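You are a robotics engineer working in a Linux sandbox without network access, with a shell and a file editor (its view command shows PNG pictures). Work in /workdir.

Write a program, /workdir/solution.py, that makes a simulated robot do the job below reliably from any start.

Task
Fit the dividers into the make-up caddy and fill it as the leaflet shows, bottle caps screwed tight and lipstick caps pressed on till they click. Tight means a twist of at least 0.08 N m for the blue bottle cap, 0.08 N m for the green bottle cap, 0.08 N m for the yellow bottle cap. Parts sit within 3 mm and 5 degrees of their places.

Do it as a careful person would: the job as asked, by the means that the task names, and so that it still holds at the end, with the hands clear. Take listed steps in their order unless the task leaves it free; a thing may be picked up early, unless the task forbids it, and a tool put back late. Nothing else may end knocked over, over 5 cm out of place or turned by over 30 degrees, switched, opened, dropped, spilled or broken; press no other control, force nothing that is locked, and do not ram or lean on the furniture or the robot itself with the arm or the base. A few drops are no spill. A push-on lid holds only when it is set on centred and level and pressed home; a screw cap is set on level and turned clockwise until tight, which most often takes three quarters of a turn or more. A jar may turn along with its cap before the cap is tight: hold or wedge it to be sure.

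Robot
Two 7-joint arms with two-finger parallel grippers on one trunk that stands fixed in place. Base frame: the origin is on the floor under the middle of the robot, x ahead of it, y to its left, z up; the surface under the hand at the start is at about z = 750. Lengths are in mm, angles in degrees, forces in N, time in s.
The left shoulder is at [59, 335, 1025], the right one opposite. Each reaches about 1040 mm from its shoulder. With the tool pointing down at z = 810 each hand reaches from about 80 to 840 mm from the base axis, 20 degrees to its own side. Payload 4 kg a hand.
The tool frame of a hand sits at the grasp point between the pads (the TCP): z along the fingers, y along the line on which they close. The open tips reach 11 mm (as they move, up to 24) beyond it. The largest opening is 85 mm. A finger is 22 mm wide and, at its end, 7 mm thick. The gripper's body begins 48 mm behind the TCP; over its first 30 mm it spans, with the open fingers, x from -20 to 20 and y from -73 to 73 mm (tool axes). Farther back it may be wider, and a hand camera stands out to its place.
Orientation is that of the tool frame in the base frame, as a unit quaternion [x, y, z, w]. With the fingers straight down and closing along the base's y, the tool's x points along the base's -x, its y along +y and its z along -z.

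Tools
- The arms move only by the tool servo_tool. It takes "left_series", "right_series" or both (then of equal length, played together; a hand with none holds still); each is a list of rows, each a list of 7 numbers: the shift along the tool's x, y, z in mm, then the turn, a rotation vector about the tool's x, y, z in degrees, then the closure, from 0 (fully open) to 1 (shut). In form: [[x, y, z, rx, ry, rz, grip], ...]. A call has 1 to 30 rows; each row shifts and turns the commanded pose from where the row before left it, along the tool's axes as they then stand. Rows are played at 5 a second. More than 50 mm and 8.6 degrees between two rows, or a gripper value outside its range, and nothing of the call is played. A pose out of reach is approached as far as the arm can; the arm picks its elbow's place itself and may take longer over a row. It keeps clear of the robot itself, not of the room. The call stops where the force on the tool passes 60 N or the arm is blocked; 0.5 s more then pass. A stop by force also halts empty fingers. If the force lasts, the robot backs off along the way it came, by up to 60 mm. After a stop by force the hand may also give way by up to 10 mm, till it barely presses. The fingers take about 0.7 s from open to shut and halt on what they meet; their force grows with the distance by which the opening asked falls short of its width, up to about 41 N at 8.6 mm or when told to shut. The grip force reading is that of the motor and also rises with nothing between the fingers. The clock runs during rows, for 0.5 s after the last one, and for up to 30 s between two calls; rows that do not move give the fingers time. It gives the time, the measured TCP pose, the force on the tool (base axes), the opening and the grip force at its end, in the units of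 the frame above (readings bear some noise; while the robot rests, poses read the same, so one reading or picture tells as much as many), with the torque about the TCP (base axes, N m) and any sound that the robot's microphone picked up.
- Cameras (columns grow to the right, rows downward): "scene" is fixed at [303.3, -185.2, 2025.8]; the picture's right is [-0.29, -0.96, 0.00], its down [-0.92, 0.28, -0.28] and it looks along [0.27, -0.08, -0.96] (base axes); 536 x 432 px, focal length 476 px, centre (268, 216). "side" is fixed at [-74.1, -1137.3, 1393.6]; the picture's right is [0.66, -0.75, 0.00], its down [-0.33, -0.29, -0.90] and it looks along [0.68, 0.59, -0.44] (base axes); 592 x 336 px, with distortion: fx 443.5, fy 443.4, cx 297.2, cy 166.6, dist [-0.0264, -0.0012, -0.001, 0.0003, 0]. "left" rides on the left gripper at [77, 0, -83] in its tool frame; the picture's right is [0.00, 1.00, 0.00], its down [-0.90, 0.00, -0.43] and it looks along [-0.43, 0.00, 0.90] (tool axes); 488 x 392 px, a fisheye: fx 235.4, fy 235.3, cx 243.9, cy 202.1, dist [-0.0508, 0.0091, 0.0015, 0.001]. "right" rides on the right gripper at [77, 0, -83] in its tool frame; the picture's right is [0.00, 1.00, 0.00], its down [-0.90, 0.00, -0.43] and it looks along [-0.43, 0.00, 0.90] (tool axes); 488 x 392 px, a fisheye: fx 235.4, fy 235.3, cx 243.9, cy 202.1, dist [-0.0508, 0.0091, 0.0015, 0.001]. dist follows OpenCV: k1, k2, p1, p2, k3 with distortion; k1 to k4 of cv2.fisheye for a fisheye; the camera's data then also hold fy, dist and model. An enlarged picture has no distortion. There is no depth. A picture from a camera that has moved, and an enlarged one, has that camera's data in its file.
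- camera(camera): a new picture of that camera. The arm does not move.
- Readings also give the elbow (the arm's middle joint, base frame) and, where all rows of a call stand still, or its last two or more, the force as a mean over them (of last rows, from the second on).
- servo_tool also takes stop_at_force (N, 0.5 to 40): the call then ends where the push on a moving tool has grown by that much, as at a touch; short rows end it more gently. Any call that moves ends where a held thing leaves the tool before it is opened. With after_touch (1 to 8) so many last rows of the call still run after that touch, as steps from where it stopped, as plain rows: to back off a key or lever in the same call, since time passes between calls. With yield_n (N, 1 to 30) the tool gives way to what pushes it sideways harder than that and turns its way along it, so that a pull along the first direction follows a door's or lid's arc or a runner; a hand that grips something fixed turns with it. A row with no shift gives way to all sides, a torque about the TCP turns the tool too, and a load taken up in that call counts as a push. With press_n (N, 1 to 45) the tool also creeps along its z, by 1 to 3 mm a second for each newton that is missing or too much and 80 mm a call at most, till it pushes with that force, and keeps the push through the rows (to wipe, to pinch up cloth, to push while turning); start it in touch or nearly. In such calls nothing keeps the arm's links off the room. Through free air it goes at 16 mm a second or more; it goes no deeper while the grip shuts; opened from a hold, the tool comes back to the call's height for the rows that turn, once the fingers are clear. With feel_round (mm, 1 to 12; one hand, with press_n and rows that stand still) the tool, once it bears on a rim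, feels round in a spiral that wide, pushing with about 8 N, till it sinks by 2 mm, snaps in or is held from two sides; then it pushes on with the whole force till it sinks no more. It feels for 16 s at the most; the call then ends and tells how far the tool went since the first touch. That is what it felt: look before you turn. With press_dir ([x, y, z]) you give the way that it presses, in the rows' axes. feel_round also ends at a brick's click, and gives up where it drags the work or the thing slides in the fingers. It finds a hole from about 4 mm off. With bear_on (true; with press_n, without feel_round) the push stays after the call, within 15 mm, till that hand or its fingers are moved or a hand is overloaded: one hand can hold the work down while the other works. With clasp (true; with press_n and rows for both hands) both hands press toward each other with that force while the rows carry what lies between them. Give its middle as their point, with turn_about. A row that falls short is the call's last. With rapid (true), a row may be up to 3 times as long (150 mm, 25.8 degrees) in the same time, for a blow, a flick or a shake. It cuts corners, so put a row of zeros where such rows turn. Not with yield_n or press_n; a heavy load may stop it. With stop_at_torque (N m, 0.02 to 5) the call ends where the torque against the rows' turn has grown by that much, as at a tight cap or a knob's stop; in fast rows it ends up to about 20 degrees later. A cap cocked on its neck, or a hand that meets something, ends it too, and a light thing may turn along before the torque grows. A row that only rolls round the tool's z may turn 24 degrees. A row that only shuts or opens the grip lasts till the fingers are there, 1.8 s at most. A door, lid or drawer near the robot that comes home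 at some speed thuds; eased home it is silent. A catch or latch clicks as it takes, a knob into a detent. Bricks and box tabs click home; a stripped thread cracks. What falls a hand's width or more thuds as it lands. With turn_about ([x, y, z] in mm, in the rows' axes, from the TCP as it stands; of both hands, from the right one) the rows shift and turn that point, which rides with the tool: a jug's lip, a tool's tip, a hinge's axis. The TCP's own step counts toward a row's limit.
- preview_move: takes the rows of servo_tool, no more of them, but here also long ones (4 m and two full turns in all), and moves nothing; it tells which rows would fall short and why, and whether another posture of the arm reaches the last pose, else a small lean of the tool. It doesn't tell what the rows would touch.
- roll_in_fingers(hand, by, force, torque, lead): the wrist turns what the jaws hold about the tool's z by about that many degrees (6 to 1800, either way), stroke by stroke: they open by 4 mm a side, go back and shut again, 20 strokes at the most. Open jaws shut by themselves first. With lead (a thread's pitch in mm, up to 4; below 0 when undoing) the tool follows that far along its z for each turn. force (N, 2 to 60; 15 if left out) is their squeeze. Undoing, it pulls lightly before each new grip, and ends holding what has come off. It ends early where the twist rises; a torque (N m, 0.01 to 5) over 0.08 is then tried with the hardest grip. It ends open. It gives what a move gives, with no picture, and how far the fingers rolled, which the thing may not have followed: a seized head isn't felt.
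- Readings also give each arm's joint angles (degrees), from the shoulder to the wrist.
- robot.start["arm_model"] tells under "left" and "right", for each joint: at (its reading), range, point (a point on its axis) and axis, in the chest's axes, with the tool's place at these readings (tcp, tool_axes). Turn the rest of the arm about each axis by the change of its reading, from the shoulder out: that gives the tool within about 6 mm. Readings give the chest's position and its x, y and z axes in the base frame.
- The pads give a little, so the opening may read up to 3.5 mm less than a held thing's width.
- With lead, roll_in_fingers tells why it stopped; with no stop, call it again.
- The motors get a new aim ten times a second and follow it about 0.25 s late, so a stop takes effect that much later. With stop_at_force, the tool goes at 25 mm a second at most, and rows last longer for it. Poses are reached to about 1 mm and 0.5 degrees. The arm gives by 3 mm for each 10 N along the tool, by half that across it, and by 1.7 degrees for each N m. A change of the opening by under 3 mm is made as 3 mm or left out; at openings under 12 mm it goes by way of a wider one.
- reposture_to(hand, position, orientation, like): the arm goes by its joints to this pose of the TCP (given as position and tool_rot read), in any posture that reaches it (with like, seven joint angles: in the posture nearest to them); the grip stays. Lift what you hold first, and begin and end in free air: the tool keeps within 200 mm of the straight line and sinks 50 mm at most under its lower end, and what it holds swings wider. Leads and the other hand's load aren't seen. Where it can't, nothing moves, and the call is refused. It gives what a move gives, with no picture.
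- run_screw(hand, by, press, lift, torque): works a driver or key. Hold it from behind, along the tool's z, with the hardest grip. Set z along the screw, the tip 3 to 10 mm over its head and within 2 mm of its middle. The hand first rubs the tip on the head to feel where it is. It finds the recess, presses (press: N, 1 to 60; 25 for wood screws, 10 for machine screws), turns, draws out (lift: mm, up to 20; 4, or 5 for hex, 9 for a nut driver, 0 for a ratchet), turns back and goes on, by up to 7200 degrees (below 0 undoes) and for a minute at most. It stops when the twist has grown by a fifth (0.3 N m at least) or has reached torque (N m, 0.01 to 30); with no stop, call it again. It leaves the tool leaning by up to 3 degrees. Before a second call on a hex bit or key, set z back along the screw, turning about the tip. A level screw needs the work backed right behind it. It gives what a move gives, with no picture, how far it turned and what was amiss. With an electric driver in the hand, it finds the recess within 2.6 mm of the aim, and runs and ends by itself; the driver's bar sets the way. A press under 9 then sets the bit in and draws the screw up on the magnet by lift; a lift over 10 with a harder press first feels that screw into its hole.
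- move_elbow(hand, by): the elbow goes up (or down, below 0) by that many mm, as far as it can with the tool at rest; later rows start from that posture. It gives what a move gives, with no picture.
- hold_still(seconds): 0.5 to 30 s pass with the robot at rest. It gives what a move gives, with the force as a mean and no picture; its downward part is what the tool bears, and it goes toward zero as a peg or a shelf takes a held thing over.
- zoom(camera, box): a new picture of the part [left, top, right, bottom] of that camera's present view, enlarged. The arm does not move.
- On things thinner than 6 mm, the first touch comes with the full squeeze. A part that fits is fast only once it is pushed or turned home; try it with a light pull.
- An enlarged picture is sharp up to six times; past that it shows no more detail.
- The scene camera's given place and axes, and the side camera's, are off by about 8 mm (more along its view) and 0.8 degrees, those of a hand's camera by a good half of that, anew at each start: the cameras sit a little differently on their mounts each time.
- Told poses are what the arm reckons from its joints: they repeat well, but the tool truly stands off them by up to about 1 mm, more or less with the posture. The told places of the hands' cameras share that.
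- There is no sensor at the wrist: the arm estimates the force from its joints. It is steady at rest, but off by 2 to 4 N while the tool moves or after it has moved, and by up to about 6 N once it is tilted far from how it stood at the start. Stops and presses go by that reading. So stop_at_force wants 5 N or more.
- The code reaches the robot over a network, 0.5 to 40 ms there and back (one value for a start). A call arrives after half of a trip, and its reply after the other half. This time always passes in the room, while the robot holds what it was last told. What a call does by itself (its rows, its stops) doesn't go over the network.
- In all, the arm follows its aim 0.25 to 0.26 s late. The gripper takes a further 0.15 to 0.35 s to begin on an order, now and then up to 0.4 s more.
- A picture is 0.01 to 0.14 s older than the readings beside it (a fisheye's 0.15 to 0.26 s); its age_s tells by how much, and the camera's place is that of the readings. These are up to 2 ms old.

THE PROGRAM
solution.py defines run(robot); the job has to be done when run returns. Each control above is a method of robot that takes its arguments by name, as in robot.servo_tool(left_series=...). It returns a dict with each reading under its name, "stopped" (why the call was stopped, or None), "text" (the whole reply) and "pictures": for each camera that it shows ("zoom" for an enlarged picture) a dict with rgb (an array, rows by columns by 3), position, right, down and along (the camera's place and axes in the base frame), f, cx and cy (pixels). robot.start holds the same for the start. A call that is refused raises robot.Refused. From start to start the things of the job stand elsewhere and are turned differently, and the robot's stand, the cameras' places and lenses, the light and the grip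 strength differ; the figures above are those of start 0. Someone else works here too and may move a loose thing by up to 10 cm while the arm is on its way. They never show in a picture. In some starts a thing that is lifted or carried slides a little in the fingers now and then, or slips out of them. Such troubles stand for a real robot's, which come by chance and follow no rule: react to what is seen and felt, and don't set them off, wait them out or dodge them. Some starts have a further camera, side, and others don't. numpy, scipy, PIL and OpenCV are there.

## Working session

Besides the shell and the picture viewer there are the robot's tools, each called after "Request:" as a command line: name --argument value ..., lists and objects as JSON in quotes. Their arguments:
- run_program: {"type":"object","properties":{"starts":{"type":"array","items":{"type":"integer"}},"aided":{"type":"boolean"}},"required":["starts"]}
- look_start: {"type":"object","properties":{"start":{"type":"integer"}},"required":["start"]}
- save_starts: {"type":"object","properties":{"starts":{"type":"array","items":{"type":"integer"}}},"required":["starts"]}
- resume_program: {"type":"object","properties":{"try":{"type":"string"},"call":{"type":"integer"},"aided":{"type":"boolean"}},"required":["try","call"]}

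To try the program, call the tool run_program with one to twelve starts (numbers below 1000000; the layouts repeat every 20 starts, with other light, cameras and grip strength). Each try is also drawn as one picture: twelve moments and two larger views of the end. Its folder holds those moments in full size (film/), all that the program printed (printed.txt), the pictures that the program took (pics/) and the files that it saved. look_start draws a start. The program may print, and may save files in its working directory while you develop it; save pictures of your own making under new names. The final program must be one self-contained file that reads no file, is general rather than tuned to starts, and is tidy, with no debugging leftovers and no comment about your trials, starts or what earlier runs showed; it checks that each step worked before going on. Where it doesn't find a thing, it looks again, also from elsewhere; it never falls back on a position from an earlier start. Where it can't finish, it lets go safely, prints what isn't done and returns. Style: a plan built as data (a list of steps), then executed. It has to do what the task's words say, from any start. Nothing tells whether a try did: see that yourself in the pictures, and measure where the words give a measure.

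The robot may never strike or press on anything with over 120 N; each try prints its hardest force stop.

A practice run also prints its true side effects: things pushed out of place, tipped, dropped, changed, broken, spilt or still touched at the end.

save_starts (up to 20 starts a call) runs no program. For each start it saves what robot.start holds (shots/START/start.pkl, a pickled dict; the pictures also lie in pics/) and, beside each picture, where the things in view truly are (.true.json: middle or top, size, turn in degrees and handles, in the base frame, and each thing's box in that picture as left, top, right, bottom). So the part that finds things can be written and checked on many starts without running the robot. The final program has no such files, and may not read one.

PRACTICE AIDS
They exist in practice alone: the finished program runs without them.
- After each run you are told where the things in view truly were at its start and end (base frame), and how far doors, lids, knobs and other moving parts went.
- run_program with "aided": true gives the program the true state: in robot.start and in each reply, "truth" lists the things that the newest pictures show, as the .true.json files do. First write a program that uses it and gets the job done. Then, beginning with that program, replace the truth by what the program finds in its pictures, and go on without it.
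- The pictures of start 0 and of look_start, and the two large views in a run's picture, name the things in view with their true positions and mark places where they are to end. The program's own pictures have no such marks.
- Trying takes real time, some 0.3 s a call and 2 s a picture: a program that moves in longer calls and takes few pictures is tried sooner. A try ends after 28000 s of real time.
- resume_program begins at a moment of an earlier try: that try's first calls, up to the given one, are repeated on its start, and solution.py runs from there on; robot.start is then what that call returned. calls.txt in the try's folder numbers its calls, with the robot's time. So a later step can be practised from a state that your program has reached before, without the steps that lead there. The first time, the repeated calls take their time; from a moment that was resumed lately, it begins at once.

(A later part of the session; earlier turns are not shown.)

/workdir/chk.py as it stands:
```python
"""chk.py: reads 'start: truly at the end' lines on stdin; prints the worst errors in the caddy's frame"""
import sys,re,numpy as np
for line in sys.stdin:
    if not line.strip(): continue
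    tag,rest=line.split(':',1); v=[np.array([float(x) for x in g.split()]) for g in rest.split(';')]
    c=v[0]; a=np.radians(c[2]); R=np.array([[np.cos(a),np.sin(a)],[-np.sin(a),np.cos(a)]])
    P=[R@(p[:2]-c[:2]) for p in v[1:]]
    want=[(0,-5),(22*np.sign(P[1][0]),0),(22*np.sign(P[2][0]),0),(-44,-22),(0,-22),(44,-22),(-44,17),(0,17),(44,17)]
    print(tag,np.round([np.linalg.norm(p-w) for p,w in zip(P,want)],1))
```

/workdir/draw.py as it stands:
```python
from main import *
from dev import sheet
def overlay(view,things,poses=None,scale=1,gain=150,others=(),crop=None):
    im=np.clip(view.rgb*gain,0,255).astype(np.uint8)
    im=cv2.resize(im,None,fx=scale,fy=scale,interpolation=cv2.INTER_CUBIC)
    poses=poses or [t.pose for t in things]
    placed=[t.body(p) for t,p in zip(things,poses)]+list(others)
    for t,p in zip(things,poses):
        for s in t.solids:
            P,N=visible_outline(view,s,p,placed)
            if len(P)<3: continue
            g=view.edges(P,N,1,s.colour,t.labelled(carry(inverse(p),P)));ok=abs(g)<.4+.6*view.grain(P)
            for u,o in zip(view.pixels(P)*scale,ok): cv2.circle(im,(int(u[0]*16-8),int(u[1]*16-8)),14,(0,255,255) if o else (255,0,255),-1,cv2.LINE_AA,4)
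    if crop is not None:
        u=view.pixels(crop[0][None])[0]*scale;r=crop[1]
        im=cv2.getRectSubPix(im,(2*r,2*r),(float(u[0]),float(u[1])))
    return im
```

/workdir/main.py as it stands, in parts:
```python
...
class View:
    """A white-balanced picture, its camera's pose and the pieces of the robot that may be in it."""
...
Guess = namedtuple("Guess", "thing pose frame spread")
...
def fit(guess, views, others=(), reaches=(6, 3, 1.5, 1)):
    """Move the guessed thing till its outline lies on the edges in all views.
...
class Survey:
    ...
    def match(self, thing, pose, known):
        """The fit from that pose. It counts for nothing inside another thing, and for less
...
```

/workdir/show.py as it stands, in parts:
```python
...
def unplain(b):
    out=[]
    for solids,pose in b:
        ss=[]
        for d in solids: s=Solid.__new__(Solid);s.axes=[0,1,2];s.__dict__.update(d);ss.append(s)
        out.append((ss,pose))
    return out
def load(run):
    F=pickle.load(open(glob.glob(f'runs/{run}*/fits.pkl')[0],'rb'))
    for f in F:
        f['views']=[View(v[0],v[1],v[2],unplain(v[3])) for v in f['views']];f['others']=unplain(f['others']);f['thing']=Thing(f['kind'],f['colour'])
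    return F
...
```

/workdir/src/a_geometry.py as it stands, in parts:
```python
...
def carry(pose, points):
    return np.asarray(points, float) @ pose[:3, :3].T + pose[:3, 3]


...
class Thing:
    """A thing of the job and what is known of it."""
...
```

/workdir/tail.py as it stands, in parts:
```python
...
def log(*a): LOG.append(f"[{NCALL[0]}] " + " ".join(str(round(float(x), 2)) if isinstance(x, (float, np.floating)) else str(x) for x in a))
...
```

Request:
run_program --starts '[240,244,245,249,250,251,252,254]' --aided true

```text
start 240: the program ran to its end; ended at 1439 s after 971 calls; force stops 0; side effects: none; picture: runs/046_start240/film.png
truly, at the start (base frame, mm): cream make-up caddy middle [613.0, -8.0, 775.0], turned 97.0 degrees; long pink divider middle [756.0, 247.0, 780.0], turned -93.0 degrees; short pink divider middle [754.0, 199.0, 780.0], turned -93.0 degrees; short pink divider middle [752.0, 151.0, 780.0], turned -93.0 degrees; red lipstick middle [545.0, 282.0, 791.0], turned -18.0 degrees; orange lipstick middle [620.0, 112.0, 791.0], turned -112.0 degrees; purple lipstick middle [780.0, -51.0, 791.0], turned -65.0 degrees; blue lotion bottle middle [786.0, -302.0, 792.0], turned 108.0 degrees; green lotion bottle middle [547.0, -312.0, 792.0], turned -108.0 degrees; yellow lotion bottle middle [694.0, -87.0, 792.0], turned -90.0 degrees; red lipstick cap middle [693.0, -371.0, 773.0], turned 135.0 degrees; orange lipstick cap middle [647.0, -211.0, 773.0], turned -115.0 degrees; purple lipstick cap middle [559.0, -380.0, 773.0], turned 82.0 degrees; blue bottle cap middle [709.0, -155.0, 766.0], turned -21.0 degrees; green bottle cap middle [584.0, 189.0, 766.0], turned -168.0 degrees; yellow bottle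 cap middle [753.0, -211.0, 766.0], turned 115.0 degrees
truly, at the end (base frame, mm): cream make-up caddy middle [366.0, 0.0, 769.0], turned 90.0 degrees; long pink divider middle [372.0, 0.0, 776.0], turned 180.0 degrees; short pink divider middle [367.0, 22.0, 776.0], turned 90.0 degrees; short pink divider middle [366.0, -22.0, 776.0], turned 90.0 degrees; red lipstick middle [389.0, -44.0, 793.0], turned -103.0 degrees; orange lipstick middle [389.0, 0.0, 793.0], turned -103.0 degrees; purple lipstick middle [389.0, 45.0, 793.0], turned -71.0 degrees; blue lotion bottle middle [350.0, -43.0, 794.0], turned 90.0 degrees; green lotion bottle middle [350.0, -1.0, 794.0], turned 89.0 degrees; yellow lotion bottle middle [351.0, 45.0, 794.0], turned -1.0 degrees; red lipstick cap middle [389.0, -44.0, 818.0], turned 144.0 degrees; orange lipstick cap middle [389.0, 0.0, 818.0], turned -53.0 degrees; purple lipstick cap middle [389.0, 45.0, 818.0], turned 146.0 degrees; blue bottle cap middle [350.0, -43.0, 830.0], turned 153.0 degrees; green bottle cap middle [350.0, -1.0, 830.0], turned 0.0 degrees; yellow bottle cap middle [351.0, 45.0, 830.0], turned 55.0 degrees
green bottle cap: the green bottle cap is not where it was
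purple lipstick cap: the purple lipstick cap has shifted in the fingers
The caddy is filled.

start 244: the program ran to its end; ended at 1306 s after 907 calls; force stops 0; side effects: none; picture: runs/046_start244/film.png
truly, at the start (base frame, mm): cream make-up caddy middle [644.0, -97.0, 775.0], turned 12.0 degrees; long pink divider middle [714.0, 240.0, 780.0], turned -90.0 degrees; short pink divider middle [714.0, 192.0, 780.0], turned -90.0 degrees; short pink divider middle [714.0, 144.0, 780.0], turned -90.0 degrees; red lipstick middle [504.0, 45.0, 791.0], turned 77.0 degrees; orange lipstick middle [508.0, 170.0, 791.0], turned 18.0 degrees; purple lipstick middle [525.0, -43.0, 791.0], turned 24.0 degrees; blue lotion bottle middle [620.0, -220.0, 792.0], turned 73.0 degrees; green lotion bottle middle [780.0, -273.0, 792.0], turned -5.0 degrees; yellow lotion bottle middle [680.0, 66.0, 792.0], turned -109.0 degrees; red lipstick cap middle [732.0, -311.0, 773.0], turned -84.0 degrees; orange lipstick cap middle [826.0, -344.0, 767.0], turned -86.0 degrees; purple lipstick cap middle [645.0, -340.0, 773.0], turned 147.0 degrees; blue bottle cap middle [737.0, 31.0, 766.0], turned -169.0 degrees; green bottle cap middle [787.0, 158.0, 766.0], turned 11.0 degrees; yellow bottle cap middle [531.0, -283.0, 766.0], turned -31.0 degrees
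truly, at the end (base frame, mm): cream make-up caddy middle [367.0, 0.0, 769.0], turned 90.0 degrees; long pink divider middle [372.0, -1.0, 776.0], turned 180.0 degrees; short pink divider middle [367.0, 21.0, 776.0], turned 90.0 degrees; short pink divider middle [367.0, -23.0, 776.0], turned 90.0 degrees; red lipstick middle [389.0, -45.0, 793.0], turned 86.0 degrees; orange lipstick middle [389.0, -1.0, 793.0], turned -11.0 degrees; purple lipstick middle [390.0, 43.0, 793.0], turned 32.0 degrees; blue lotion bottle middle [349.0, -45.0, 794.0], turned 180.0 degrees; green lotion bottle middle [351.0, -1.0, 794.0], turned 89.0 degrees; yellow lotion bottle middle [351.0, 43.0, 794.0], turned -90.0 degrees; red lipstick cap middle [389.0, -45.0, 818.0], turned -91.0 degrees; orange lipstick cap middle [389.0, -1.0, 818.0], turned 89.0 degrees; purple lipstick cap middle [390.0, 43.0, 818.0], turned 165.0 degrees; blue bottle cap middle [349.0, -45.0, 830.0], turned 51.0 degrees; green bottle cap middle [351.0, -1.0, 830.0], turned -129.0 degrees; yellow bottle cap middle [351.0, 43.0, 830.0], turned 56.0 degrees
all parts: out of place: blue bottle
The caddy is filled.

start 245: the program ran to its end; ended at 1195 s after 800 calls; force stops 0; side effects: none; picture: runs/046_start245/film.png
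truly, at the start (base frame, mm): cream make-up caddy middle [635.0, -91.0, 775.0], turned 99.0 degrees; long pink divider middle [699.0, 153.0, 780.0], turned -89.0 degrees; short pink divider middle [700.0, 105.0, 780.0], turned -89.0 degrees; short pink divider middle [701.0, 57.0, 780.0], turned -89.0 degrees; red lipstick middle [604.0, -200.0, 791.0], turned -164.0 degrees; orange lipstick middle [528.0, 64.0, 791.0], turned 80.0 degrees; purple lipstick middle [533.0, 204.0, 791.0], turned -48.0 degrees; blue lotion bottle middle [626.0, -311.0, 792.0], turned -99.0 degrees; green lotion bottle middle [532.0, -426.0, 792.0], turned -137.0 degrees; yellow lotion bottle middle [758.0, -28.0, 792.0], turned -104.0 degrees; red lipstick cap middle [531.0, -488.0, 773.0], turned -102.0 degrees; orange lipstick cap middle [695.0, -252.0, 773.0], turned 122.0 degrees; purple lipstick cap middle [513.0, -183.0, 773.0], turned -129.0 degrees; blue bottle cap middle [530.0, -275.0, 766.0], turned -133.0 degrees; green bottle cap middle [682.0, -376.0, 766.0], turned -176.0 degrees; yellow bottle cap middle [511.0, -20.0, 766.0], turned -138.0 degrees
truly, at the end (base frame, mm): cream make-up caddy middle [352.0, 11.0, 769.0], turned -100.0 degrees; long pink divider middle [347.0, 12.0, 776.0], turned 170.0 degrees; short pink divider middle [348.0, -10.0, 776.0], turned -100.0 degrees; short pink divider middle [356.0, 33.0, 776.0], turned -100.0 degrees; red lipstick middle [340.0, 60.0, 793.0], turned 159.0 degrees; orange lipstick middle [330.0, 16.0, 793.0], turned 21.0 degrees; purple lipstick middle [323.0, -28.0, 793.0], turned -61.0 degrees; blue lotion bottle middle [377.0, 52.0, 794.0], turned 79.0 degrees; green lotion bottle middle [370.0, 9.0, 794.0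], turned -10.0 degrees; yellow lotion bottle middle [362.0, -36.0, 794.0], turned 170.0 degrees; red lipstick cap middle [340.0, 60.0, 818.0], turned -85.0 degrees; orange lipstick cap middle [330.0, 16.0, 818.0], turned 11.0 degrees; purple lipstick cap middle [323.0, -28.0, 818.0], turned -88.0 degrees; blue bottle cap middle [377.0, 52.0, 830.0], turned 21.0 degrees; green bottle cap middle [370.0, 9.0, 830.0], turned -94.0 degrees; yellow bottle cap middle [362.0, -36.0, 830.0], turned -39.0 degrees
The caddy is filled.

start 249: the program ran to its end; ended at 1182 s after 802 calls; force stops 0; side effects: none; picture: runs/046_start249/film.png
truly, at the start (base frame, mm): cream make-up caddy middle [646.0, 1.0, 775.0], turned 71.0 degrees; long pink divider middle [695.0, 350.0, 780.0], turned -87.0 degrees; short pink divider middle [697.0, 302.0, 780.0], turned -87.0 degrees; short pink divider middle [699.0, 254.0, 780.0], turned -87.0 degrees; red lipstick middle [505.0, 153.0, 791.0], turned 156.0 degrees; orange lipstick middle [756.0, 185.0, 791.0], turned -73.0 degrees; purple lipstick middle [524.0, 98.0, 791.0], turned 103.0 degrees; blue lotion bottle middle [523.0, -217.0, 792.0], turned 117.0 degrees; green lotion bottle middle [622.0, -273.0, 792.0], turned 117.0 degrees; yellow lotion bottle middle [682.0, -172.0, 792.0], turned 38.0 degrees; red lipstick cap middle [680.0, -265.0, 773.0], turned -175.0 degrees; orange lipstick cap middle [749.0, -4.0, 773.0], turned 152.0 degrees; purple lipstick cap middle [752.0, -67.0, 773.0], turned -132.0 degrees; blue bottle cap middle [587.0, 211.0, 766.0], turned -40.0 degrees; green bottle cap middle [688.0, -110.0, 766.0], turned -138.0 degrees; yellow bottle cap middle [529.0, 247.0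, 766.0], turned -131.0 degrees
truly, at the end (base frame, mm): cream make-up caddy middle [362.0, -2.0, 769.0], turned 87.0 degrees; long pink divider middle [367.0, -2.0, 776.0], turned 177.0 degrees; short pink divider middle [363.0, 20.0, 776.0], turned 87.0 degrees; short pink divider middle [361.0, -24.0, 776.0], turned 87.0 degrees; red lipstick middle [381.0, -48.0, 793.0], turned 122.0 degrees; orange lipstick middle [384.0, -2.0, 793.0], turned 117.0 degrees; purple lipstick middle [387.0, 42.0, 793.0], turned 124.0 degrees; blue lotion bottle middle [342.0, -46.0, 794.0], turned -93.0 degrees; green lotion bottle middle [345.0, -1.0, 794.0], turned -92.0 degrees; yellow lotion bottle middle [347.0, 43.0, 794.0], turned 177.0 degrees; red lipstick cap middle [381.0, -48.0, 818.0], turned -161.0 degrees; orange lipstick cap middle [384.0, -2.0, 818.0], turned -11.0 degrees; purple lipstick cap middle [387.0, 42.0, 818.0], turned -123.0 degrees; blue bottle cap middle [342.0, -46.0, 830.0], turned -19.0 degrees; green bottle cap middle [345.0, -1.0, 830.0], turned -33.0 degrees; yellow bottle cap middle [347.0, 43.0, 830.0], turned -89.0 degrees
The caddy is filled.

start 250: the program ran to its end; ended at 1272 s after 885 calls; force stops 0; side effects: none; picture: runs/046_start250/film.png
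truly, at the start (base frame, mm): cream make-up caddy middle [509.0, 46.0, 775.0], turned 176.0 degrees; long pink divider middle [669.0, 363.0, 780.0], turned -90.0 degrees; short pink divider middle [669.0, 315.0, 780.0], turned -90.0 degrees; short pink divider middle [669.0, 267.0, 780.0], turned -90.0 degrees; red lipstick middle [704.0, 54.0, 791.0], turned -20.0 degrees; orange lipstick middle [722.0, 209.0, 791.0], turned -50.0 degrees; purple lipstick middle [513.0, 139.0, 791.0], turned -176.0 degrees; blue lotion bottle middle [654.0, -90.0, 792.0], turned 107.0 degrees; green lotion bottle middle [561.0, -254.0, 792.0], turned 32.0 degrees; yellow lotion bottle middle [540.0, -101.0, 792.0], turned 126.0 degrees; red lipstick cap middle [548.0, -294.0, 767.0], turned 10.0 degrees; orange lipstick cap middle [635.0, -1.0, 773.0], turned 51.0 degrees; purple lipstick cap middle [694.0, -276.0, 773.0], turned 90.0 degrees; blue bottle cap middle [744.0, -108.0, 766.0], turned 167.0 degrees; green bottle cap middle [669.0, 124.0, 766.0], turned -113.0 degrees; yellow bottle cap middle [759.0, -220.0, 764.0], turned -79.0 degrees
truly, at the end (base frame, mm): cream make-up caddy middle [367.0, 0.0, 769.0], turned -90.0 degrees; long pink divider middle [362.0, 0.0, 776.0], turned 180.0 degrees; short pink divider middle [367.0, -21.0, 776.0], turned -90.0 degrees; short pink divider middle [367.0, 23.0, 776.0], turned -90.0 degrees; red lipstick middle [346.0, 44.0, 793.0], turned 0.0 degrees; orange lipstick middle [346.0, 0.0, 793.0], turned -77.0 degrees; purple lipstick middle [345.0, -44.0, 793.0], turned -55.0 degrees; blue lotion bottle middle [384.0, 44.0, 794.0], turned -91.0 degrees; green lotion bottle middle [385.0, 0.0, 794.0], turned 179.0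 degrees; yellow lotion bottle middle [384.0, -43.0, 794.0], turned -91.0 degrees; red lipstick cap middle [346.0, 44.0, 818.0], turned 20.0 degrees; orange lipstick cap middle [346.0, 0.0, 818.0], turned 24.0 degrees; purple lipstick cap middle [345.0, -44.0, 818.0], turned 105.0 degrees; blue bottle cap middle [384.0, 44.0, 830.0], turned -57.0 degrees; green bottle cap middle [385.0, 0.0, 830.0], turned -67.0 degrees; yellow bottle cap middle [384.0, -43.0, 830.0], turned 56.0 degrees
green bottle: the green bottle does not go in
The caddy is filled.

start 251: the program ran to its end; ended at 1361 s after 933 calls; force stops 0; side effects: none; picture: runs/046_start251/film.png
truly, at the start (base frame, mm): cream make-up caddy middle [528.0, -87.0, 775.0], turned 178.0 degrees; long pink divider middle [670.0, 271.0, 780.0], turned -88.0 degrees; short pink divider middle [672.0, 223.0, 780.0], turned -88.0 degrees; short pink divider middle [674.0, 175.0, 780.0], turned -88.0 degrees; red lipstick middle [495.0, 49.0, 791.0], turned 93.0 degrees; orange lipstick middle [674.0, 364.0, 761.0], turned -178.0 degrees; purple lipstick middle [518.0, 225.0, 791.0], turned -16.0 degrees; blue lotion bottle middle [529.0, -329.0, 792.0], turned -47.0 degrees; green lotion bottle middle [751.0, -236.0, 792.0], turned -28.0 degrees; yellow lotion bottle middle [739.0, 115.0, 792.0], turned -167.0 degrees; red lipstick cap middle [665.0, -118.0, 773.0], turned 133.0 degrees; orange lipstick cap middle [617.0, -225.0, 773.0], turned -5.0 degrees; purple lipstick cap middle [816.0, -337.0, 767.0], turned 141.0 degrees; blue bottle cap middle [751.0, -149.0, 766.0], turned 170.0 degrees; green bottle cap middle [487.0, 281.0, 766.0], turned -6.0 degrees; yellow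 bottle cap middle [552.0, 123.0, 766.0], turned 168.0 degrees
truly, at the end (base frame, mm): cream make-up caddy middle [367.0, -1.0, 769.0], turned -91.0 degrees; long pink divider middle [361.0, -1.0, 776.0], turned 179.0 degrees; short pink divider middle [366.0, -23.0, 776.0], turned -91.0 degrees; short pink divider middle [367.0, 21.0, 776.0], turned -91.0 degrees; red lipstick middle [347.0, 43.0, 793.0], turned 41.0 degrees; orange lipstick middle [344.0, -1.0, 793.0], turned 58.0 degrees; purple lipstick middle [343.0, -45.0, 793.0], turned -44.0 degrees; blue lotion bottle middle [385.0, 44.0, 794.0], turned 88.0 degrees; green lotion bottle middle [384.0, -2.0, 794.0], turned 88.0 degrees; yellow lotion bottle middle [383.0, -45.0, 794.0], turned 89.0 degrees; red lipstick cap middle [347.0, 43.0, 818.0], turned 62.0 degrees; orange lipstick cap middle [344.0, -1.0, 818.0], turned 168.0 degrees; purple lipstick cap middle [343.0, -45.0, 818.0], turned -167.0 degrees; blue bottle cap middle [385.0, 44.0, 830.0], turned 47.0 degrees; green bottle cap middle [384.0, -2.0, 830.0], turned 79.0 degrees; yellow bottle cap middle [383.0, -45.0, 830.0], turned -116.0 degrees
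The caddy is filled.

start 252: the program ran to its end; ended at 1215 s after 828 calls; force stops 0; side effects: none; picture: runs/046_start252/film.png
truly, at the start (base frame, mm): cream make-up caddy middle [546.0, 19.0, 775.0], turned -165.0 degrees; long pink divider middle [719.0, 310.0, 780.0], turned -88.0 degrees; short pink divider middle [720.0, 262.0, 780.0], turned -88.0 degrees; short pink divider middle [722.0, 214.0, 780.0], turned -88.0 degrees; red lipstick middle [730.0, -3.0, 791.0], turned 167.0 degrees; orange lipstick middle [549.0, 334.0, 791.0], turned 117.0 degrees; purple lipstick middle [546.0, 217.0, 791.0], turned -91.0 degrees; blue lotion bottle middle [698.0, -250.0, 792.0], turned -171.0 degrees; green lotion bottle middle [870.0, -256.0, 786.0], turned 32.0 degrees; yellow lotion bottle middle [606.0, -212.0, 792.0], turned -93.0 degrees; red lipstick cap middle [627.0, -83.0, 773.0], turned 143.0 degrees; orange lipstick cap middle [704.0, 89.0, 773.0], turned -169.0 degrees; purple lipstick cap middle [614.0, -306.0, 773.0], turned -94.0 degrees; blue bottle cap middle [566.0, 122.0, 766.0], turned 45.0 degrees; green bottle cap middle [681.0, -156.0, 766.0], turned 40.0 degrees; yellow bottle cap middle [549.0, 265.0, 766.0], turned 10.0 degrees
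truly, at the end (base frame, mm): cream make-up caddy middle [367.0, 0.0, 769.0], turned -91.0 degrees; long pink divider middle [361.0, 1.0, 776.0], turned 179.0 degrees; short pink divider middle [367.0, 23.0, 776.0], turned -91.0 degrees; short pink divider middle [366.0, -21.0, 776.0], turned -91.0 degrees; red lipstick middle [347.0, 45.0, 793.0], turned -78.0 degrees; orange lipstick middle [344.0, 0.0, 793.0], turned 88.0 degrees; purple lipstick middle [343.0, -44.0, 793.0], turned 18.0 degrees; blue lotion bottle middle [385.0, 44.0, 794.0], turned -2.0 degrees; green lotion bottle middle [384.0, 0.0, 794.0], turned -92.0 degrees; yellow lotion bottle middle [382.0, -45.0, 794.0], turned 87.0 degrees; red lipstick cap middle [347.0, 45.0, 818.0], turned -171.0 degrees; orange lipstick cap middle [344.0, 0.0, 818.0], turned 175.0 degrees; purple lipstick cap middle [343.0, -44.0, 818.0], turned -126.0 degrees; blue bottle cap middle [385.0, 44.0, 830.0], turned 94.0 degrees; green bottle cap middle [384.0, 0.0, 830.0], turned 159.0 degrees; yellow bottle cap middle [382.0, -45.0, 830.0], turned 22.0 degrees
The caddy is filled.

start 254: the program ran to its end; ended at 1313 s after 860 calls; force stops 0; side effects: none; picture: runs/046_start254/film.png
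truly, at the start (base frame, mm): cream make-up caddy middle [639.0, 119.0, 775.0], turned 93.0 degrees; long pink divider middle [689.0, 333.0, 780.0], turned -86.0 degrees; short pink divider middle [693.0, 285.0, 780.0], turned -86.0 degrees; short pink divider middle [696.0, 237.0, 780.0], turned -86.0 degrees; red lipstick middle [756.0, 368.0, 791.0], turned -49.0 degrees; orange lipstick middle [692.0, -91.0, 791.0], turned 109.0 degrees; purple lipstick middle [607.0, 8.0, 791.0], turned 76.0 degrees; blue lotion bottle middle [621.0, -208.0, 792.0], turned -64.0 degrees; green lotion bottle middle [704.0, -246.0, 792.0], turned -168.0 degrees; yellow lotion bottle middle [552.0, -249.0, 792.0], turned -123.0 degrees; red lipstick cap middle [747.0, -147.0, 773.0], turned -162.0 degrees; orange lipstick cap middle [547.0, 109.0, 773.0], turned -6.0 degrees; purple lipstick cap middle [571.0, -113.0, 773.0], turned 142.0 degrees; blue bottle cap middle [713.0, -38.0, 766.0], turned -155.0 degrees; green bottle cap middle [775.0, 210.0, 766.0], turned 45.0 degrees; yellow bottle cap middle [771.0, -76.0, 766.0], turned 154.0 degrees
truly, at the end (base frame, mm): cream make-up caddy middle [366.0, 1.0, 769.0], turned 90.0 degrees; long pink divider middle [372.0, 1.0, 776.0], turned 180.0 degrees; short pink divider middle [366.0, 22.0, 776.0], turned 90.0 degrees; short pink divider middle [366.0, -22.0, 776.0], turned 90.0 degrees; red lipstick middle [389.0, -44.0, 793.0], turned 44.0 degrees; orange lipstick middle [389.0, -1.0, 793.0], turned 3.0 degrees; purple lipstick middle [389.0, 45.0, 793.0], turned 86.0 degrees; blue lotion bottle middle [348.0, -43.0, 794.0], turned 89.0 degrees; green lotion bottle middle [350.0, 0.0, 794.0], turned -1.0 degrees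; yellow lotion bottle middle [351.0, 46.0, 794.0], turned 0.0 degrees; red lipstick cap middle [389.0, -44.0, 818.0], turned -26.0 degrees; orange lipstick cap middle [389.0, -1.0, 818.0], turned 89.0 degrees; purple lipstick cap middle [389.0, 45.0, 818.0], turned 40.0 degrees; blue bottle cap middle [348.0, -43.0, 830.0], turned 111.0 degrees; green bottle cap middle [350.0, 0.0, 830.0], turned -46.0 degrees; yellow bottle cap middle [351.0, 46.0, 830.0], turned 97.0 degrees
The caddy is filled.
```

```bash
cd /workdir; python3 chk.py <<'E'
240:366 0 90;372 0;367 22;366 -22;389 -44;389 0;389 45;350 -43;350 -1;351 45
244:367 0 90;372 -1;367 21;367 -23;389 -45;389 -1;390 43;349 -45;351 -1;351 43
245:352 11 -100;347 12;348 -10;356 33;340 60;330 16;323 -28;377 52;370 9;362 -36
249:362 -2 87;367 -2;363 20;361 -24;381 -48;384 -2;387 42;342 -46;345 -1;347 43
250:367 0 -90;362 0;367 -21;367 23;346 44;346 0;345 -44;384 44;385 0;384 -43
251:367 -1 -91;361 -1;366 -23;367 21;347 43;344 -1;343 -45;385 44;384 -2;383 -45
252:367 0 -91;361 1;367 23;366 -21;347 45;344 0;343 -44;385 44;384 0;382 -45
254:366 1 90;372 1;366 22;366 -22;389 -44;389 -1;389 45;348 -43;350 0;351 46
E
grep -H UNTANG runs/046*/log.txt | cut -c1-130; grep -h TROLLEY runs/046*/log.txt | sed 's/.*TROLLEY/T/' | sort | uniq -c | head; python3 - <<'E'
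import re,glob,numpy as np
J=[]
for f in sorted(glob.glob('runs/046*/log.txt')):
    for l in open(f):
        m=re.search(r' J \[([^\]]*)\]',l)
        if m: J.append([float(x) for x in m[1].split()])
J=np.array(J);print(np.percentile(J,[0,0.5,5,50,95,99.5,100],axis=0))
E
grep -h -B14 'does not go in' runs/046_start250/log.txt | cut -c1-230 | sed 's/ J .*\] //'; grep -h -B12 'has shifted' runs/046_start240/log.txt | cut -c1-230| sed 's/ J .*\] //'
```

```text
240 [1.  1.  0.  1.  1.  1.4 1.4 1.4 2.2]
244 [1.  1.  1.  1.  1.  1.4 1.4 1.4 1.4]
245 [0.2 0.7 0.4 2.7 1.2 0.6 0.9 1.6 1.1]
249 [0.3 0.2 0.2 1.1 1.2 1.4 1.2 0.1 0.4]
250 [0. 1. 1. 1. 1. 0. 0. 1. 1.]
251 [1.  0.6 0.4 1.3 1.1 1.3 1.3 0.7 0.4]
252 [1.4 1.1 1.2 1.4 1.1 1.3 0.4 0.3 1.4]
254 [1.  1.  1.  1.4 2.2 1.  1.  1.4 2.2]
runs/046_start252/log.txt:[1] UNTANGLE left [137.0, -42.5, 81.1, 84.1, 42.8, 100.3, 130.5]
runs/046_start252/log.txt:[3] UNTANGLED left [-14.1, 18.0, -44.1, 99.6, 13.5, 67.7, 16.2] False
      2 T 22 
      1 T 25 
[[-80.    -43.    -93.     23.    -69.      7.   ]
 [-42.      9.    -68.875  34.125 -31.875  19.125]
 [-16.     21.    -50.     49.25  -13.     30.   ]
 [ 29.     35.    -16.     99.     10.     49.   ]
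 [ 61.     60.     17.    122.     38.     69.   ]
 [ 73.     68.     32.    130.     49.     81.   ]
 [144.     74.     85.    133.     61.     92.   ]]
[176]    r 1  t 279.0 [ 561.9 -253.5  822. ] F [ 0.3 -0.1  2.6] Mz -0.17 w 32.9 25.9 
[177]    r 5  t 280.5 [ 561.8 -253.9  846.3] F [ 0.5 -0.3 -0.8] Mz -0.06 w 32.9 26.1 
[178]    r 25  t 286.0 [382.1 -54.8 925. ] F [ 1.7 -1.8  0.1] Mz -0.32 w 32.9 25.6 
[180] fit 53 green bottle views 1 score 0.87 moved [0.3 0.1 0.5] [-0.2  0.3 -0.1] at [382.5 -54.6 895. ] err [-0.5  0.4 -1. ] yaw 0.07 tilt 0.78 0
[180] fit 54 green bottle views 1 score 0.84 moved [-0.2  0.1 -2.2] [-0.1  0.5 -0. ] at [382.4 -55.1 894.2] err [-0.6 -0.1 -1.8] yaw 0.01 tilt 0.9 0
[180] fit 55 green bottle views 1 score 0.75 moved [-0.5  0.1 -2.2] [-0.1 -0.9 -0.1] at [382.5 -55.8 890.7] err [-0.5 -0.8 -5.3] yaw 0.05 tilt 0.67 0
[181] fit 56 cream caddy views 1 score 0.93 moved [-0. -0.  0.] [-0.   0.   0.1] at [365.4  -0.3 769. ] err [-0.6 -0.3  0. ] yaw 0.25 tilt 0.01 0
[182]    r 9  t 289.5 [382.6  -0.4 869.9] F [0.3 0.9 0.9] Mz -0.06 w 32.9 24.7 
[184] fit 57 green bottle views 1 score 0.89 moved [-0.2 -0.1 -0.7] [ 0.3 -0.5  0.1] at [382.5  -1.  840.8] err [ 0.5  0.  -0.2] yaw 0.28 tilt 0.73 1
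[184] fit 58 green bottle views 1 score 0.95 moved [-0.5 -0.1 -3.2] [ 0.3 -0.6  0.2] at [382.5  -1.3 839.8] err [ 0.5 -0.3 -1.2] yaw 0.22 tilt 0.87 1
[184] fit 59 green bottle views 1 score 0.44 moved [-0.2 -0.1  0.2] [ 0.3 -0.1  0.1] at [382.5  -1.  832.9] err [ 0.5  0.  -8.1] yaw 0.32 tilt 0.42 1
[185] fit 60 cream caddy views 2 score 0.94 moved [0.4 0.2 0. ] [ 0.  0. -0.] at [365.9  -0.1 769. ] err [-0.1 -0.1  0. ] yaw 0.24 tilt 0.01 0
[186]    r 2  t 291.7 [382.8   0.3 866. ] F [ 0.7 -0.4  2.2] Mz -0.07 w 32.9 25.7 
[187]    r 13 {'stop_at_force': 10} t 293.9 [383.5   0.6 851.8] F [-0.4 -1.1  3. ] Mz -0.02 w 32.9 25.3 stopped in row 9 (right hand): touch
[187] FAULT the green bottle does not go in
[825]    r 2  t 1224.5 [ 558.7 -379.6  825.6] F [0.2 1.2 0.3] Mz 0.13 w 30.9 0.0 
[826]    r 5 {'stop_at_force': 10} t 1226.1 [ 559.2 -379.3  801.1] F [ 1.2  1.5 -0.9] Mz 0.1 w 30.9 0.1 
[827]    r 1  t 1227.2 [ 559.3 -379.4  801.3] F [ 1.5  1.  -1.3] Mz 0.06 w 22.9 25.0 
[828]    r 5  t 1228.8 [ 559.1 -379.1  826.4] F [ 2.1  0.9 -0.4] Mz -0.06 w 22.9 25.0 
[829]    r 22  t 1233.7 [334.5  43.6 906.1] F [ 1.   1.9 -1.4] Mz -0.08 w 22.9 24.8 
[831] fit 241 purple lipstick cap views 1 score 0.38 moved [-0.1 -0.1 -0.1] [-0. -0.  0.] at [334.   43.8 878.3] err [ 0.  -0.2  0.3] yaw  tilt 0.26 1
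[831] fit 242 purple lipstick cap views 1 score 0.38 moved [-1.2 -0.1 -2.3] [ 0.1 -0.1  0. ] at [332.9  43.8 877.1] err [-1.1 -0.2 -0.9] yaw  tilt 0.39 1
[831] fit 243 purple lipstick cap views 1 score 0.05 moved [-0.2  0.  -0.2] [-0.  -0.1 -0. ] at [333.9  43.7 871.4] err [-0.1 -0.3 -6.6] yaw  tilt 0.29 1
[831] fit 244 purple lipstick cap views 1 score 0.07 moved [-0.2  0.1 -0.3] [-0.1 -0.   0. ] at [333.9  43.6 868. ] err [ -0.1  -0.4 -10. ] yaw  tilt 0.22 1
[831] fit 245 purple lipstick cap views 1 score 0.09 moved [ 0.6 -0.   1.1] [-0.   0.1  0. ] at [334.7  43.7 863.1] err [  0.7  -0.3 -14.9] yaw  tilt 0.19 1
[831] fit 246 purple lipstick cap views 1 score 0.13 moved [-0.3  0.1 -0.2] [-0.1 -0.2  0. ] at [333.7  43.6 860.9] err [ -0.3  -0.4 -17.1] yaw  tilt 0.35 1
[831] fit 247 purple lipstick cap views 1 score 0.04 moved [-0.  -0.  -0.1] [ 0. -0.  0.] at [334.1  43.7 857.3] err [  0.1  -0.3 -20.7] yaw  tilt 0.25 1
[831] FAULT the purple lipstick cap has shifted in the fingers
```

```bash
cd /workdir; awk '/STEP red lipstick cap/,/STEP orange lipstick cap/' runs/046_start245/log.txt | grep -v '^\[[0-9]*\]    [lr] ' | tail -8 | cut -c1-190; awk '/STEP all parts/,0' runs/046_start245/log.txt | grep fit | cut -c1-190; cat show.py | head -20
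```

```text
[721] fit 216 red closed lipstick views 2 score 0.7 moved [-0.9  0.3 -0. ] [ 0.  -0.   0.8] at [340.3  59.6 793.5] err [0.3 0.6 0.5] yaw  tilt 0.0 0
[721] fit 217 red closed lipstick views 2 score 0.68 moved [-1.4 -0.  -0. ] [-0.  -0.   4.1] at [340.3  59.7 793.5] err [0.3 0.7 0.5] yaw  tilt 0.0 0
[721] fit 218 red closed lipstick views 2 score 0.71 moved [-0.7 -1.3 -0. ] [ 0.  -0.   1.1] at [340.3  59.7 793.5] err [0.3 0.7 0.5] yaw  tilt 0.0 0
[721] fit 219 red closed lipstick views 2 score 0.73 moved [ 0.9 -1.2 -0. ] [ 0. -0.  3.] at [340.3  59.7 793.5] err [0.3 0.7 0.5] yaw  tilt 0.0 0
[721] fit 220 red closed lipstick views 2 score 0.58 moved [ 1.4 -0.1 -0. ] [ 0.  -0.  -1.6] at [340.2  59.6 793.5] err [0.2 0.6 0.5] yaw  tilt 0.0 0
[721] fit 221 red closed lipstick views 2 score 0.71 moved [ 0.7  1.4 -0. ] [ 0.  -0.   2.7] at [340.3  59.7 793.5] err [0.3 0.7 0.5] yaw  tilt 0.0 0
[721] fit 222 red closed lipstick views 2 score 0.69 moved [-0.7  1.3 -0. ] [ 0.  -0.   0.3] at [340.3  59.6 793.5] err [0.3 0.6 0.5] yaw  tilt 0.0 0
[721] STEP orange lipstick cap
[793] fit 263 cream caddy views 2 score 0.82 moved [ 0.1 -0.2  0. ] [0. 0. 0.] at [352.9  11.1 769. ] err [0.9 0.1 0. ] yaw -0.02 tilt 0.01 0
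[793] fit 264 blue closed bottle views 2 score 0.97 moved [0.1 0.1 0. ] [-0.   0.  -0.2] at [377.3  52.  794.5] err [ 0.3 -0.   0.5] yaw 0.06 tilt 0.0 0
[793] fit 265 green closed bottle views 2 score 0.86 moved [0.1 0.1 0. ] [ 0.   0.  -0.1] at [370.9   8.9 794.5] err [ 0.9 -0.1  0.5] yaw -0.45 tilt 0.0 0
[793] fit 266 yellow closed bottle views 2 score 0.93 moved [-0.2 -1.4 -0. ] [ 0.   0.  -0.1] at [362.9 -35.9 794.5] err [0.9 0.1 0.5] yaw -0.12 tilt 0.0 0
[799] fit 267 cream caddy views 2 score 0.92 moved [-0.1  0.1  0. ] [-0. -0.  0.] at [352.8  11.2 769. ] err [0.8 0.2 0. ] yaw -0.02 tilt 0.01 0
[799] fit 268 red closed lipstick views 2 score 0.9 moved [-0.1  0.8 -0. ] [ 0.   0.  -1.8] at [340.2  59.7 793.5] err [ 0.2 -0.3  0.5] yaw  tilt 0.0 0
[799] fit 269 orange closed lipstick views 2 score 0.81 moved [-0.  0. -0.] [ 0.  -0.   5.1] at [330.8  16.  793.5] err [ 0.8 -0.   0.5] yaw  tilt 0.0 0
[799] fit 270 orange closed lipstick views 2 score 0.82 moved [-1.5 -0.1 -0. ] [ 0.  -0.   3.1] at [330.8  16.  793.5] err [ 0.8 -0.   0.5] yaw  tilt 0.0 0
[799] fit 271 orange closed lipstick views 2 score 0.82 moved [-0.7 -1.3 -0. ] [ 0.  -0.   2.9] at [330.8  16.  793.5] err [ 0.8 -0.   0.5] yaw  tilt 0.0 0
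[799] fit 272 orange closed lipstick views 2 score 0.82 moved [ 0.8 -1.2 -0. ] [ 0.  -0.   2.9] at [330.8  16.  793.5] err [ 0.8 -0.   0.5] yaw  tilt 0.0 0
[799] fit 273 orange closed lipstick views 2 score 0.8 moved [ 1.5  0.1 -0. ] [ 0.  -0.   1.8] at [330.8  16.  793.5] err [ 0.8 -0.   0.5] yaw  tilt 0.0 0
[799] fit 274 orange closed lipstick views 2 score 0.8 moved [ 0.7  1.3 -0. ] [ 0.  -0.   1.6] at [330.8  16.  793.5] err [ 0.8 -0.   0.5] yaw  tilt 0.0 0
[799] fit 275 orange closed lipstick views 2 score 0.8 moved [-0.8  1.3 -0. ] [ 0. -0.  3.] at [330.8  16.  793.5] err [ 0.8 -0.   0.5] yaw  tilt 0.0 0
[799] fit 276 purple closed lipstick views 2 score 0.85 moved [ 0.1  0.1 -0. ] [0.  0.  5.7] at [323.9 -27.4 793.5] err [0.9 0.6 0.5] yaw  tilt 0.0 0
[799] fit 277 purple closed lipstick views 2 score 0.78 moved [-1.5 -0.1 -0. ] [0.  0.  2.9] at [323.9 -27.4 793.5] err [0.9 0.6 0.5] yaw  tilt 0.0 0
[799] fit 278 purple closed lipstick views 2 score 0.79 moved [-0.7 -1.3 -0. ] [0.  0.  1.7] at [323.9 -27.4 793.5] err [0.9 0.6 0.5] yaw  tilt 0.0 0
[799] fit 279 purple closed lipstick views 2 score 0.81 moved [ 0.8 -1.2 -0. ] [0.  0.  3.3] at [323.9 -27.4 793.5] err [0.9 0.6 0.5] yaw  tilt 0.0 0
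[799] fit 280 purple closed lipstick views 2 score 0.81 moved [ 1.5  0.1 -0. ] [0.  0.  3.5] at [323.9 -27.4 793.5] err [0.9 0.6 0.5] yaw  tilt 0.0 0
[799] fit 281 purple closed lipstick views 2 score 0.81 moved [ 0.7  1.4 -0. ] [0.  0.  2.9] at [323.9 -27.4 793.5] err [0.9 0.6 0.5] yaw  tilt 0.0 0
[799] fit 282 purple closed lipstick views 2 score 0.81 moved [-0.9  1.2 -0. ] [0.  0.  3.3] at [323.9 -27.4 793.5] err [0.9 0.6 0.5] yaw  tilt 0.0 0
"""show.py run i j k ...: overlay of logged fits"""
import sys,pickle,glob
from draw import *
def unplain(b):
    out=[]
    for solids,pose in b:
        ss=[]
        for d in solids: s=Solid.__new__(Solid);s.axes=[0,1,2];s.__dict__.update(d);ss.append(s)
        out.append((ss,pose))
    return out
def load(run):
    F=pickle.load(open(glob.glob(f'runs/{run}*/fits.pkl')[0],'rb'))
    for f in F:
        f['views']=[View(v[0],v[1],v[2],unplain(v[3])) for v in f['views']];f['others']=unplain(f['others']);f['thing']=Thing(f['kind'],f['colour'])
    return F
if __name__=='__main__':
    F=load(sys.argv[1]);ims=[]
    for a in sys.argv[2:]:
        i,_,k=a.partition('.');f=F[int(i)];im=overlay(f['views'][int(k or 0)],[f['thing']],[f['pose']],others=f['others'])
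        cv2.putText(im,f"{a} {f['score']:.2f}",(4,16),0,.5,(255,255,0));ims.append(im)
```

```bash
cd /workdir; python3 show.py 046_start240 241 242; python3 - <<'E'
import re,glob,numpy as np
# best score of each load check over the bare desk, by kind
from collections import defaultdict
S=defaultdict(list)
for f in sorted(glob.glob('runs/04[26]*/log.txt')+glob.glob('runs/035*/log.txt')):
    g=defaultdict(list)
    for l in open(f):
        m=re.match(r'\[(\d+)\] fit \d+ (.*) views 1 score (\S+) moved .* at \[\s*(\S+)\s+(\S+)\s+(\S+?)\s*\]',l)
        if m and float(m[6])>865: g[m[1],m[2]].append(float(m[3]))
    for (n,k),v in g.items(): S[k].append(max(v))
for k,v in sorted(S.items()): print(k,len(v),np.sort(v)[:6])
E
```

```text
blue bottle 18 [0.9  0.9  0.92 0.93 0.94 0.94]
blue bottle cap 17 [0.84 0.88 0.88 0.91 0.91 0.91]
green bottle 18 [0.87 0.87 0.9  0.9  0.93 0.93]
green bottle cap 17 [0.88 0.91 0.94 0.94 0.94 0.94]
orange lipstick 17 [0.88 0.9  0.91 0.91 0.92 0.93]
orange lipstick cap 17 [0.81 0.84 0.84 0.87 0.91 0.92]
pink long divider 21 [0.82 0.92 0.92 0.92 0.93 0.93]
pink short divider 39 [0.84 0.88 0.88 0.94 0.94 0.94]
purple lipstick 17 [0.72 0.86 0.89 0.9  0.9  0.91]
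purple lipstick cap 18 [0.38 0.45 0.48 0.5  0.52 0.53]
red lipstick 17 [0.82 0.89 0.9  0.9  0.91 0.93]
red lipstick cap 17 [0.61 0.65 0.66 0.74 0.77 0.8 ]
yellow bottle 17 [0.89 0.89 0.93 0.94 0.95 0.97]
yellow bottle cap 17 [0.89 0.91 0.91 0.94 0.94 0.94]
```

View /workdir/v/m.png

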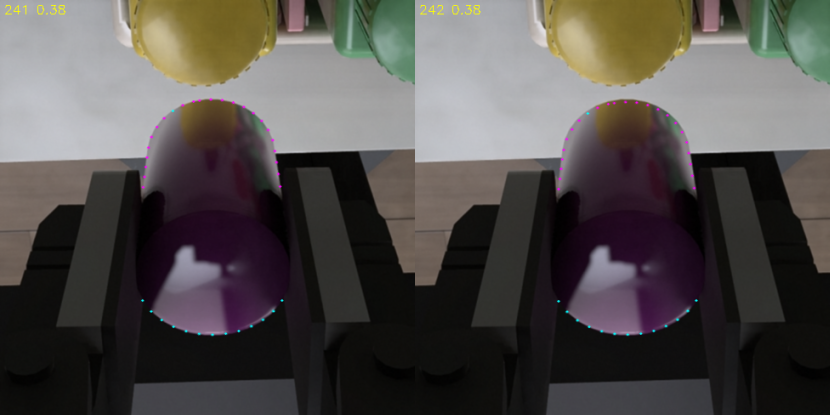

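```bash
cd /workdir; sed -n '/^class Thing/,$p' src/a_geometry.py; cat > t21.py <<'E'
from show import *
import glob,collections
np.set_printoptions(precision=2,suppress=True,linewidth=200)
R=collections.defaultdict(list)
for d in sorted(glob.glob('runs/046*/fits.pkl')):
    F=pickle.load(open(d,'rb'))
    for f in F:
        if f['kind']!='lipstick cap' or f['reaches']!=(3,1.5,1,0.7) or not f['truth']: continue
        t=Thing(f['kind'],f['colour']); v=[View(v[0],v[1],v[2],unplain(v[3])) for v in f['views']]; o=unplain(f['others'])
        g=Guess(t,*f['guess']); c=np.array(f['truth']['centre'])
        far=np.linalg.norm(carry(g.pose,t.middle)-c)
        t.labelled=lambda p: np.ones(len(p),bool)
        m=fit(g,v,o,f['reaches'])
        e=[carry(p,t.middle)-c for p in (f['pose'],m.pose)]
        R[f['colour'],'high' if c[2]>872 else 'low','right' if far<2 else 'near' if far<5 else 'far'].append((f['score'],m.score,np.linalg.norm(e[0][:2]),np.linalg.norm(e[1][:2]),abs(e[0][2]),abs(e[1][2])))
for k,v in sorted(R.items()):
    v=np.array(v); print(k,len(v),'min',v.min(0)[:2],'max',v.max(0),'mean',v.mean(0))
E
python3 t21.py
```

```text
class Thing:
    """A thing of the job and what is known of it."""

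    def __init__(self, kind, colour, solids=None):
        self.colour = colour
        self.become(kind, solids)
        self.pose, self.refuted = None, []  # refuted: poses in which a close-up did not show it
        self.steady = False  # it stands on level ground
        self.checked = False  # it has been seen closely enough to be taken
        self.base, self.place = None, None  # what it has been put in or on, and its pose in that thing's frame

    def become(self, kind, solids=None):
        self.kind, self.solids = kind, solids or solids_of(kind, self.colour)
        points = np.vstack([solid.points for solid in self.solids])
        self.size = np.ptp(points, axis=0)
        self.middle = np.array([0, 0, self.size[2] / 2])
        self.corners = np.array(list(itertools.product(*zip(points.min(0), points.max(0)))))
        self.__dict__.pop("skin", None)

    def __str__(self):
        return f"{self.colour} {self.kind}"

    @property
    def centre(self):
        return carry(self.pose, self.middle)

    @property
    def tilt(self):
        return angle_between(self.pose[:3, 2], UP)

    def body(self, pose=None):
        return self.solids, self.pose if pose is None else pose

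    def flipped(self):
        """The change of pose that turns it upside down and leaves its main piece in its place."""
        return shift(*self.solids[0].middle) @ turn(x=180) @ shift(*-self.solids[0].middle)

    def levelled(self):
        """Its attitude on the nearest of its flat sides, or lying level if it is round."""
        up = self.pose[2, :3]
        side = up * (abs(up) == abs(up).max())
        if self.solids[0].corner > 10 and not side[2]:
            side = up * (1, 1, 0)
        return turn(*swing_between(self.pose[:3, :3] @ side, UP)) @ pose_of(self.pose[:3, :3])

    def rested(self, attitude, height):
        """Its pose in that attitude, above the origin, with its lowest point at that height."""
        centred = attitude @ shift(*-self.middle)
        return shift(z=height - self.lowest(centred)) @ centred

    def labelled(self, local):
        """Which points, in its own frame, lie at the height of its white labels."""
        return (abs(local[:, 2] - 45) < 11) & self.kind.endswith("bottle")

    def distance(self, local):
        return np.min([solid.distance(local) for solid in self.solids], 0)

    def skin(self):
        """Points all over its surface, in its own frame."""
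        axes = [np.linspace(a, b, int((b - a) / 2.5) + 2) for a, b in zip(self.corners[0], self.corners[-1])]
        points = np.stack(np.meshgrid(*axes), -1).reshape(-1, 3)
        return points[abs(self.distance(points) + 1) < 1.5]

    def gap(self, point):
        """How far a point in the room is from its surface, below zero inside."""
        return self.distance(carry(inverse(self.pose), [point]))[0]

    def lowest(self, pose):
        return min(carry(pose, solid.points)[:, 2].min() for solid in self.solids)
('orange', 'high', 'far') 8 min [0.21 0.21] max [0.54 0.61 2.32 2.56 8.15 8.18] mean [0.37 0.4  1.01 0.92 6.73 6.8 ]
('orange', 'high', 'near') 8 min [0.84 0.97] max [1.   1.   1.28 1.27 1.58 1.54] mean [0.94 0.99 0.48 0.48 0.68 0.67]
('orange', 'high', 'right') 8 min [0.83 0.95] max [1.   1.   0.8  0.8  0.5  0.53] mean [0.93 0.98 0.53 0.54 0.2  0.22]
('orange', 'low', 'far') 14 min [0.21 0.32] max [ 0.57  1.    1.54  1.55 21.54 21.69] mean [0.33 0.44 0.71 0.74 9.48 9.26]
('orange', 'low', 'near') 10 min [0.66 0.89] max [1.   1.   1.51 1.11 2.24 2.22] mean [0.88 0.99 0.72 0.62 1.02 0.85]
('orange', 'low', 'right') 10 min [0.66 0.93] max [1.   1.   0.97 1.1  0.73 0.68] mean [0.89 0.98 0.56 0.56 0.23 0.22]
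('purple', 'high', 'far') 33 min [0.04 0.18] max [ 0.38  0.42  1.79  1.96 22.19 22.13] mean [ 0.17  0.3   0.75  0.68 13.35 13.28]
('purple', 'high', 'near') 9 min [0.11 0.97] max [1.   1.   1.12 1.46 3.63 1.35] mean [0.65 0.99 0.85 0.73 1.44 0.89]
('purple', 'high', 'right') 9 min [0.38 0.97] max [1.   1.   1.45 1.02 0.77 0.75] mean [0.68 0.99 0.6  0.54 0.43 0.46]
('purple', 'low', 'far') 22 min [0.07 0.19] max [ 0.55  0.59  1.81  1.99 22.04 22.18] mean [ 0.3   0.37  0.95  0.97 11.95 11.88]
('purple', 'low', 'near') 10 min [0.61 0.79] max [0.96 1.   2.55 1.55 1.67 1.55] mean [0.79 0.96 0.92 0.77 1.11 0.95]
('purple', 'low', 'right') 10 min [0.61 0.9 ] max [0.88 1.   1.43 1.12 0.71 0.79] mean [0.79 0.95 0.6  0.54 0.3  0.25]
('red', 'high', 'far') 21 min [0.06 0.15] max [ 0.58  0.64  1.74  1.75 22.32 22.36] mean [ 0.27  0.3   0.84  0.77 12.05 12.27]
('red', 'high', 'near') 8 min [0.74 0.97] max [1.   1.   0.91 0.86 1.17 1.18] mean [0.87 0.99 0.53 0.52 0.61 0.57]
('red', 'high', 'right') 7 min [0.71 0.97] max [1.   1.   0.81 0.83 0.53 0.57] mean [0.86 0.99 0.48 0.49 0.26 0.28]
('red', 'low', 'far') 21 min [0.12 0.24] max [ 0.55  0.59  1.87  1.88 21.84 21.83] mean [ 0.35  0.42  0.61  0.59 11.95 11.93]
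('red', 'low', 'near') 9 min [0.64 0.93] max [1.   1.   1.31 1.03 1.77 1.77] mean [0.84 0.97 0.93 0.7  0.99 0.82]
('red', 'low', 'right') 9 min [0.62 0.87] max [1.   1.   0.63 0.65 0.73 0.73] mean [0.84 0.97 0.44 0.42 0.41 0.39]
```

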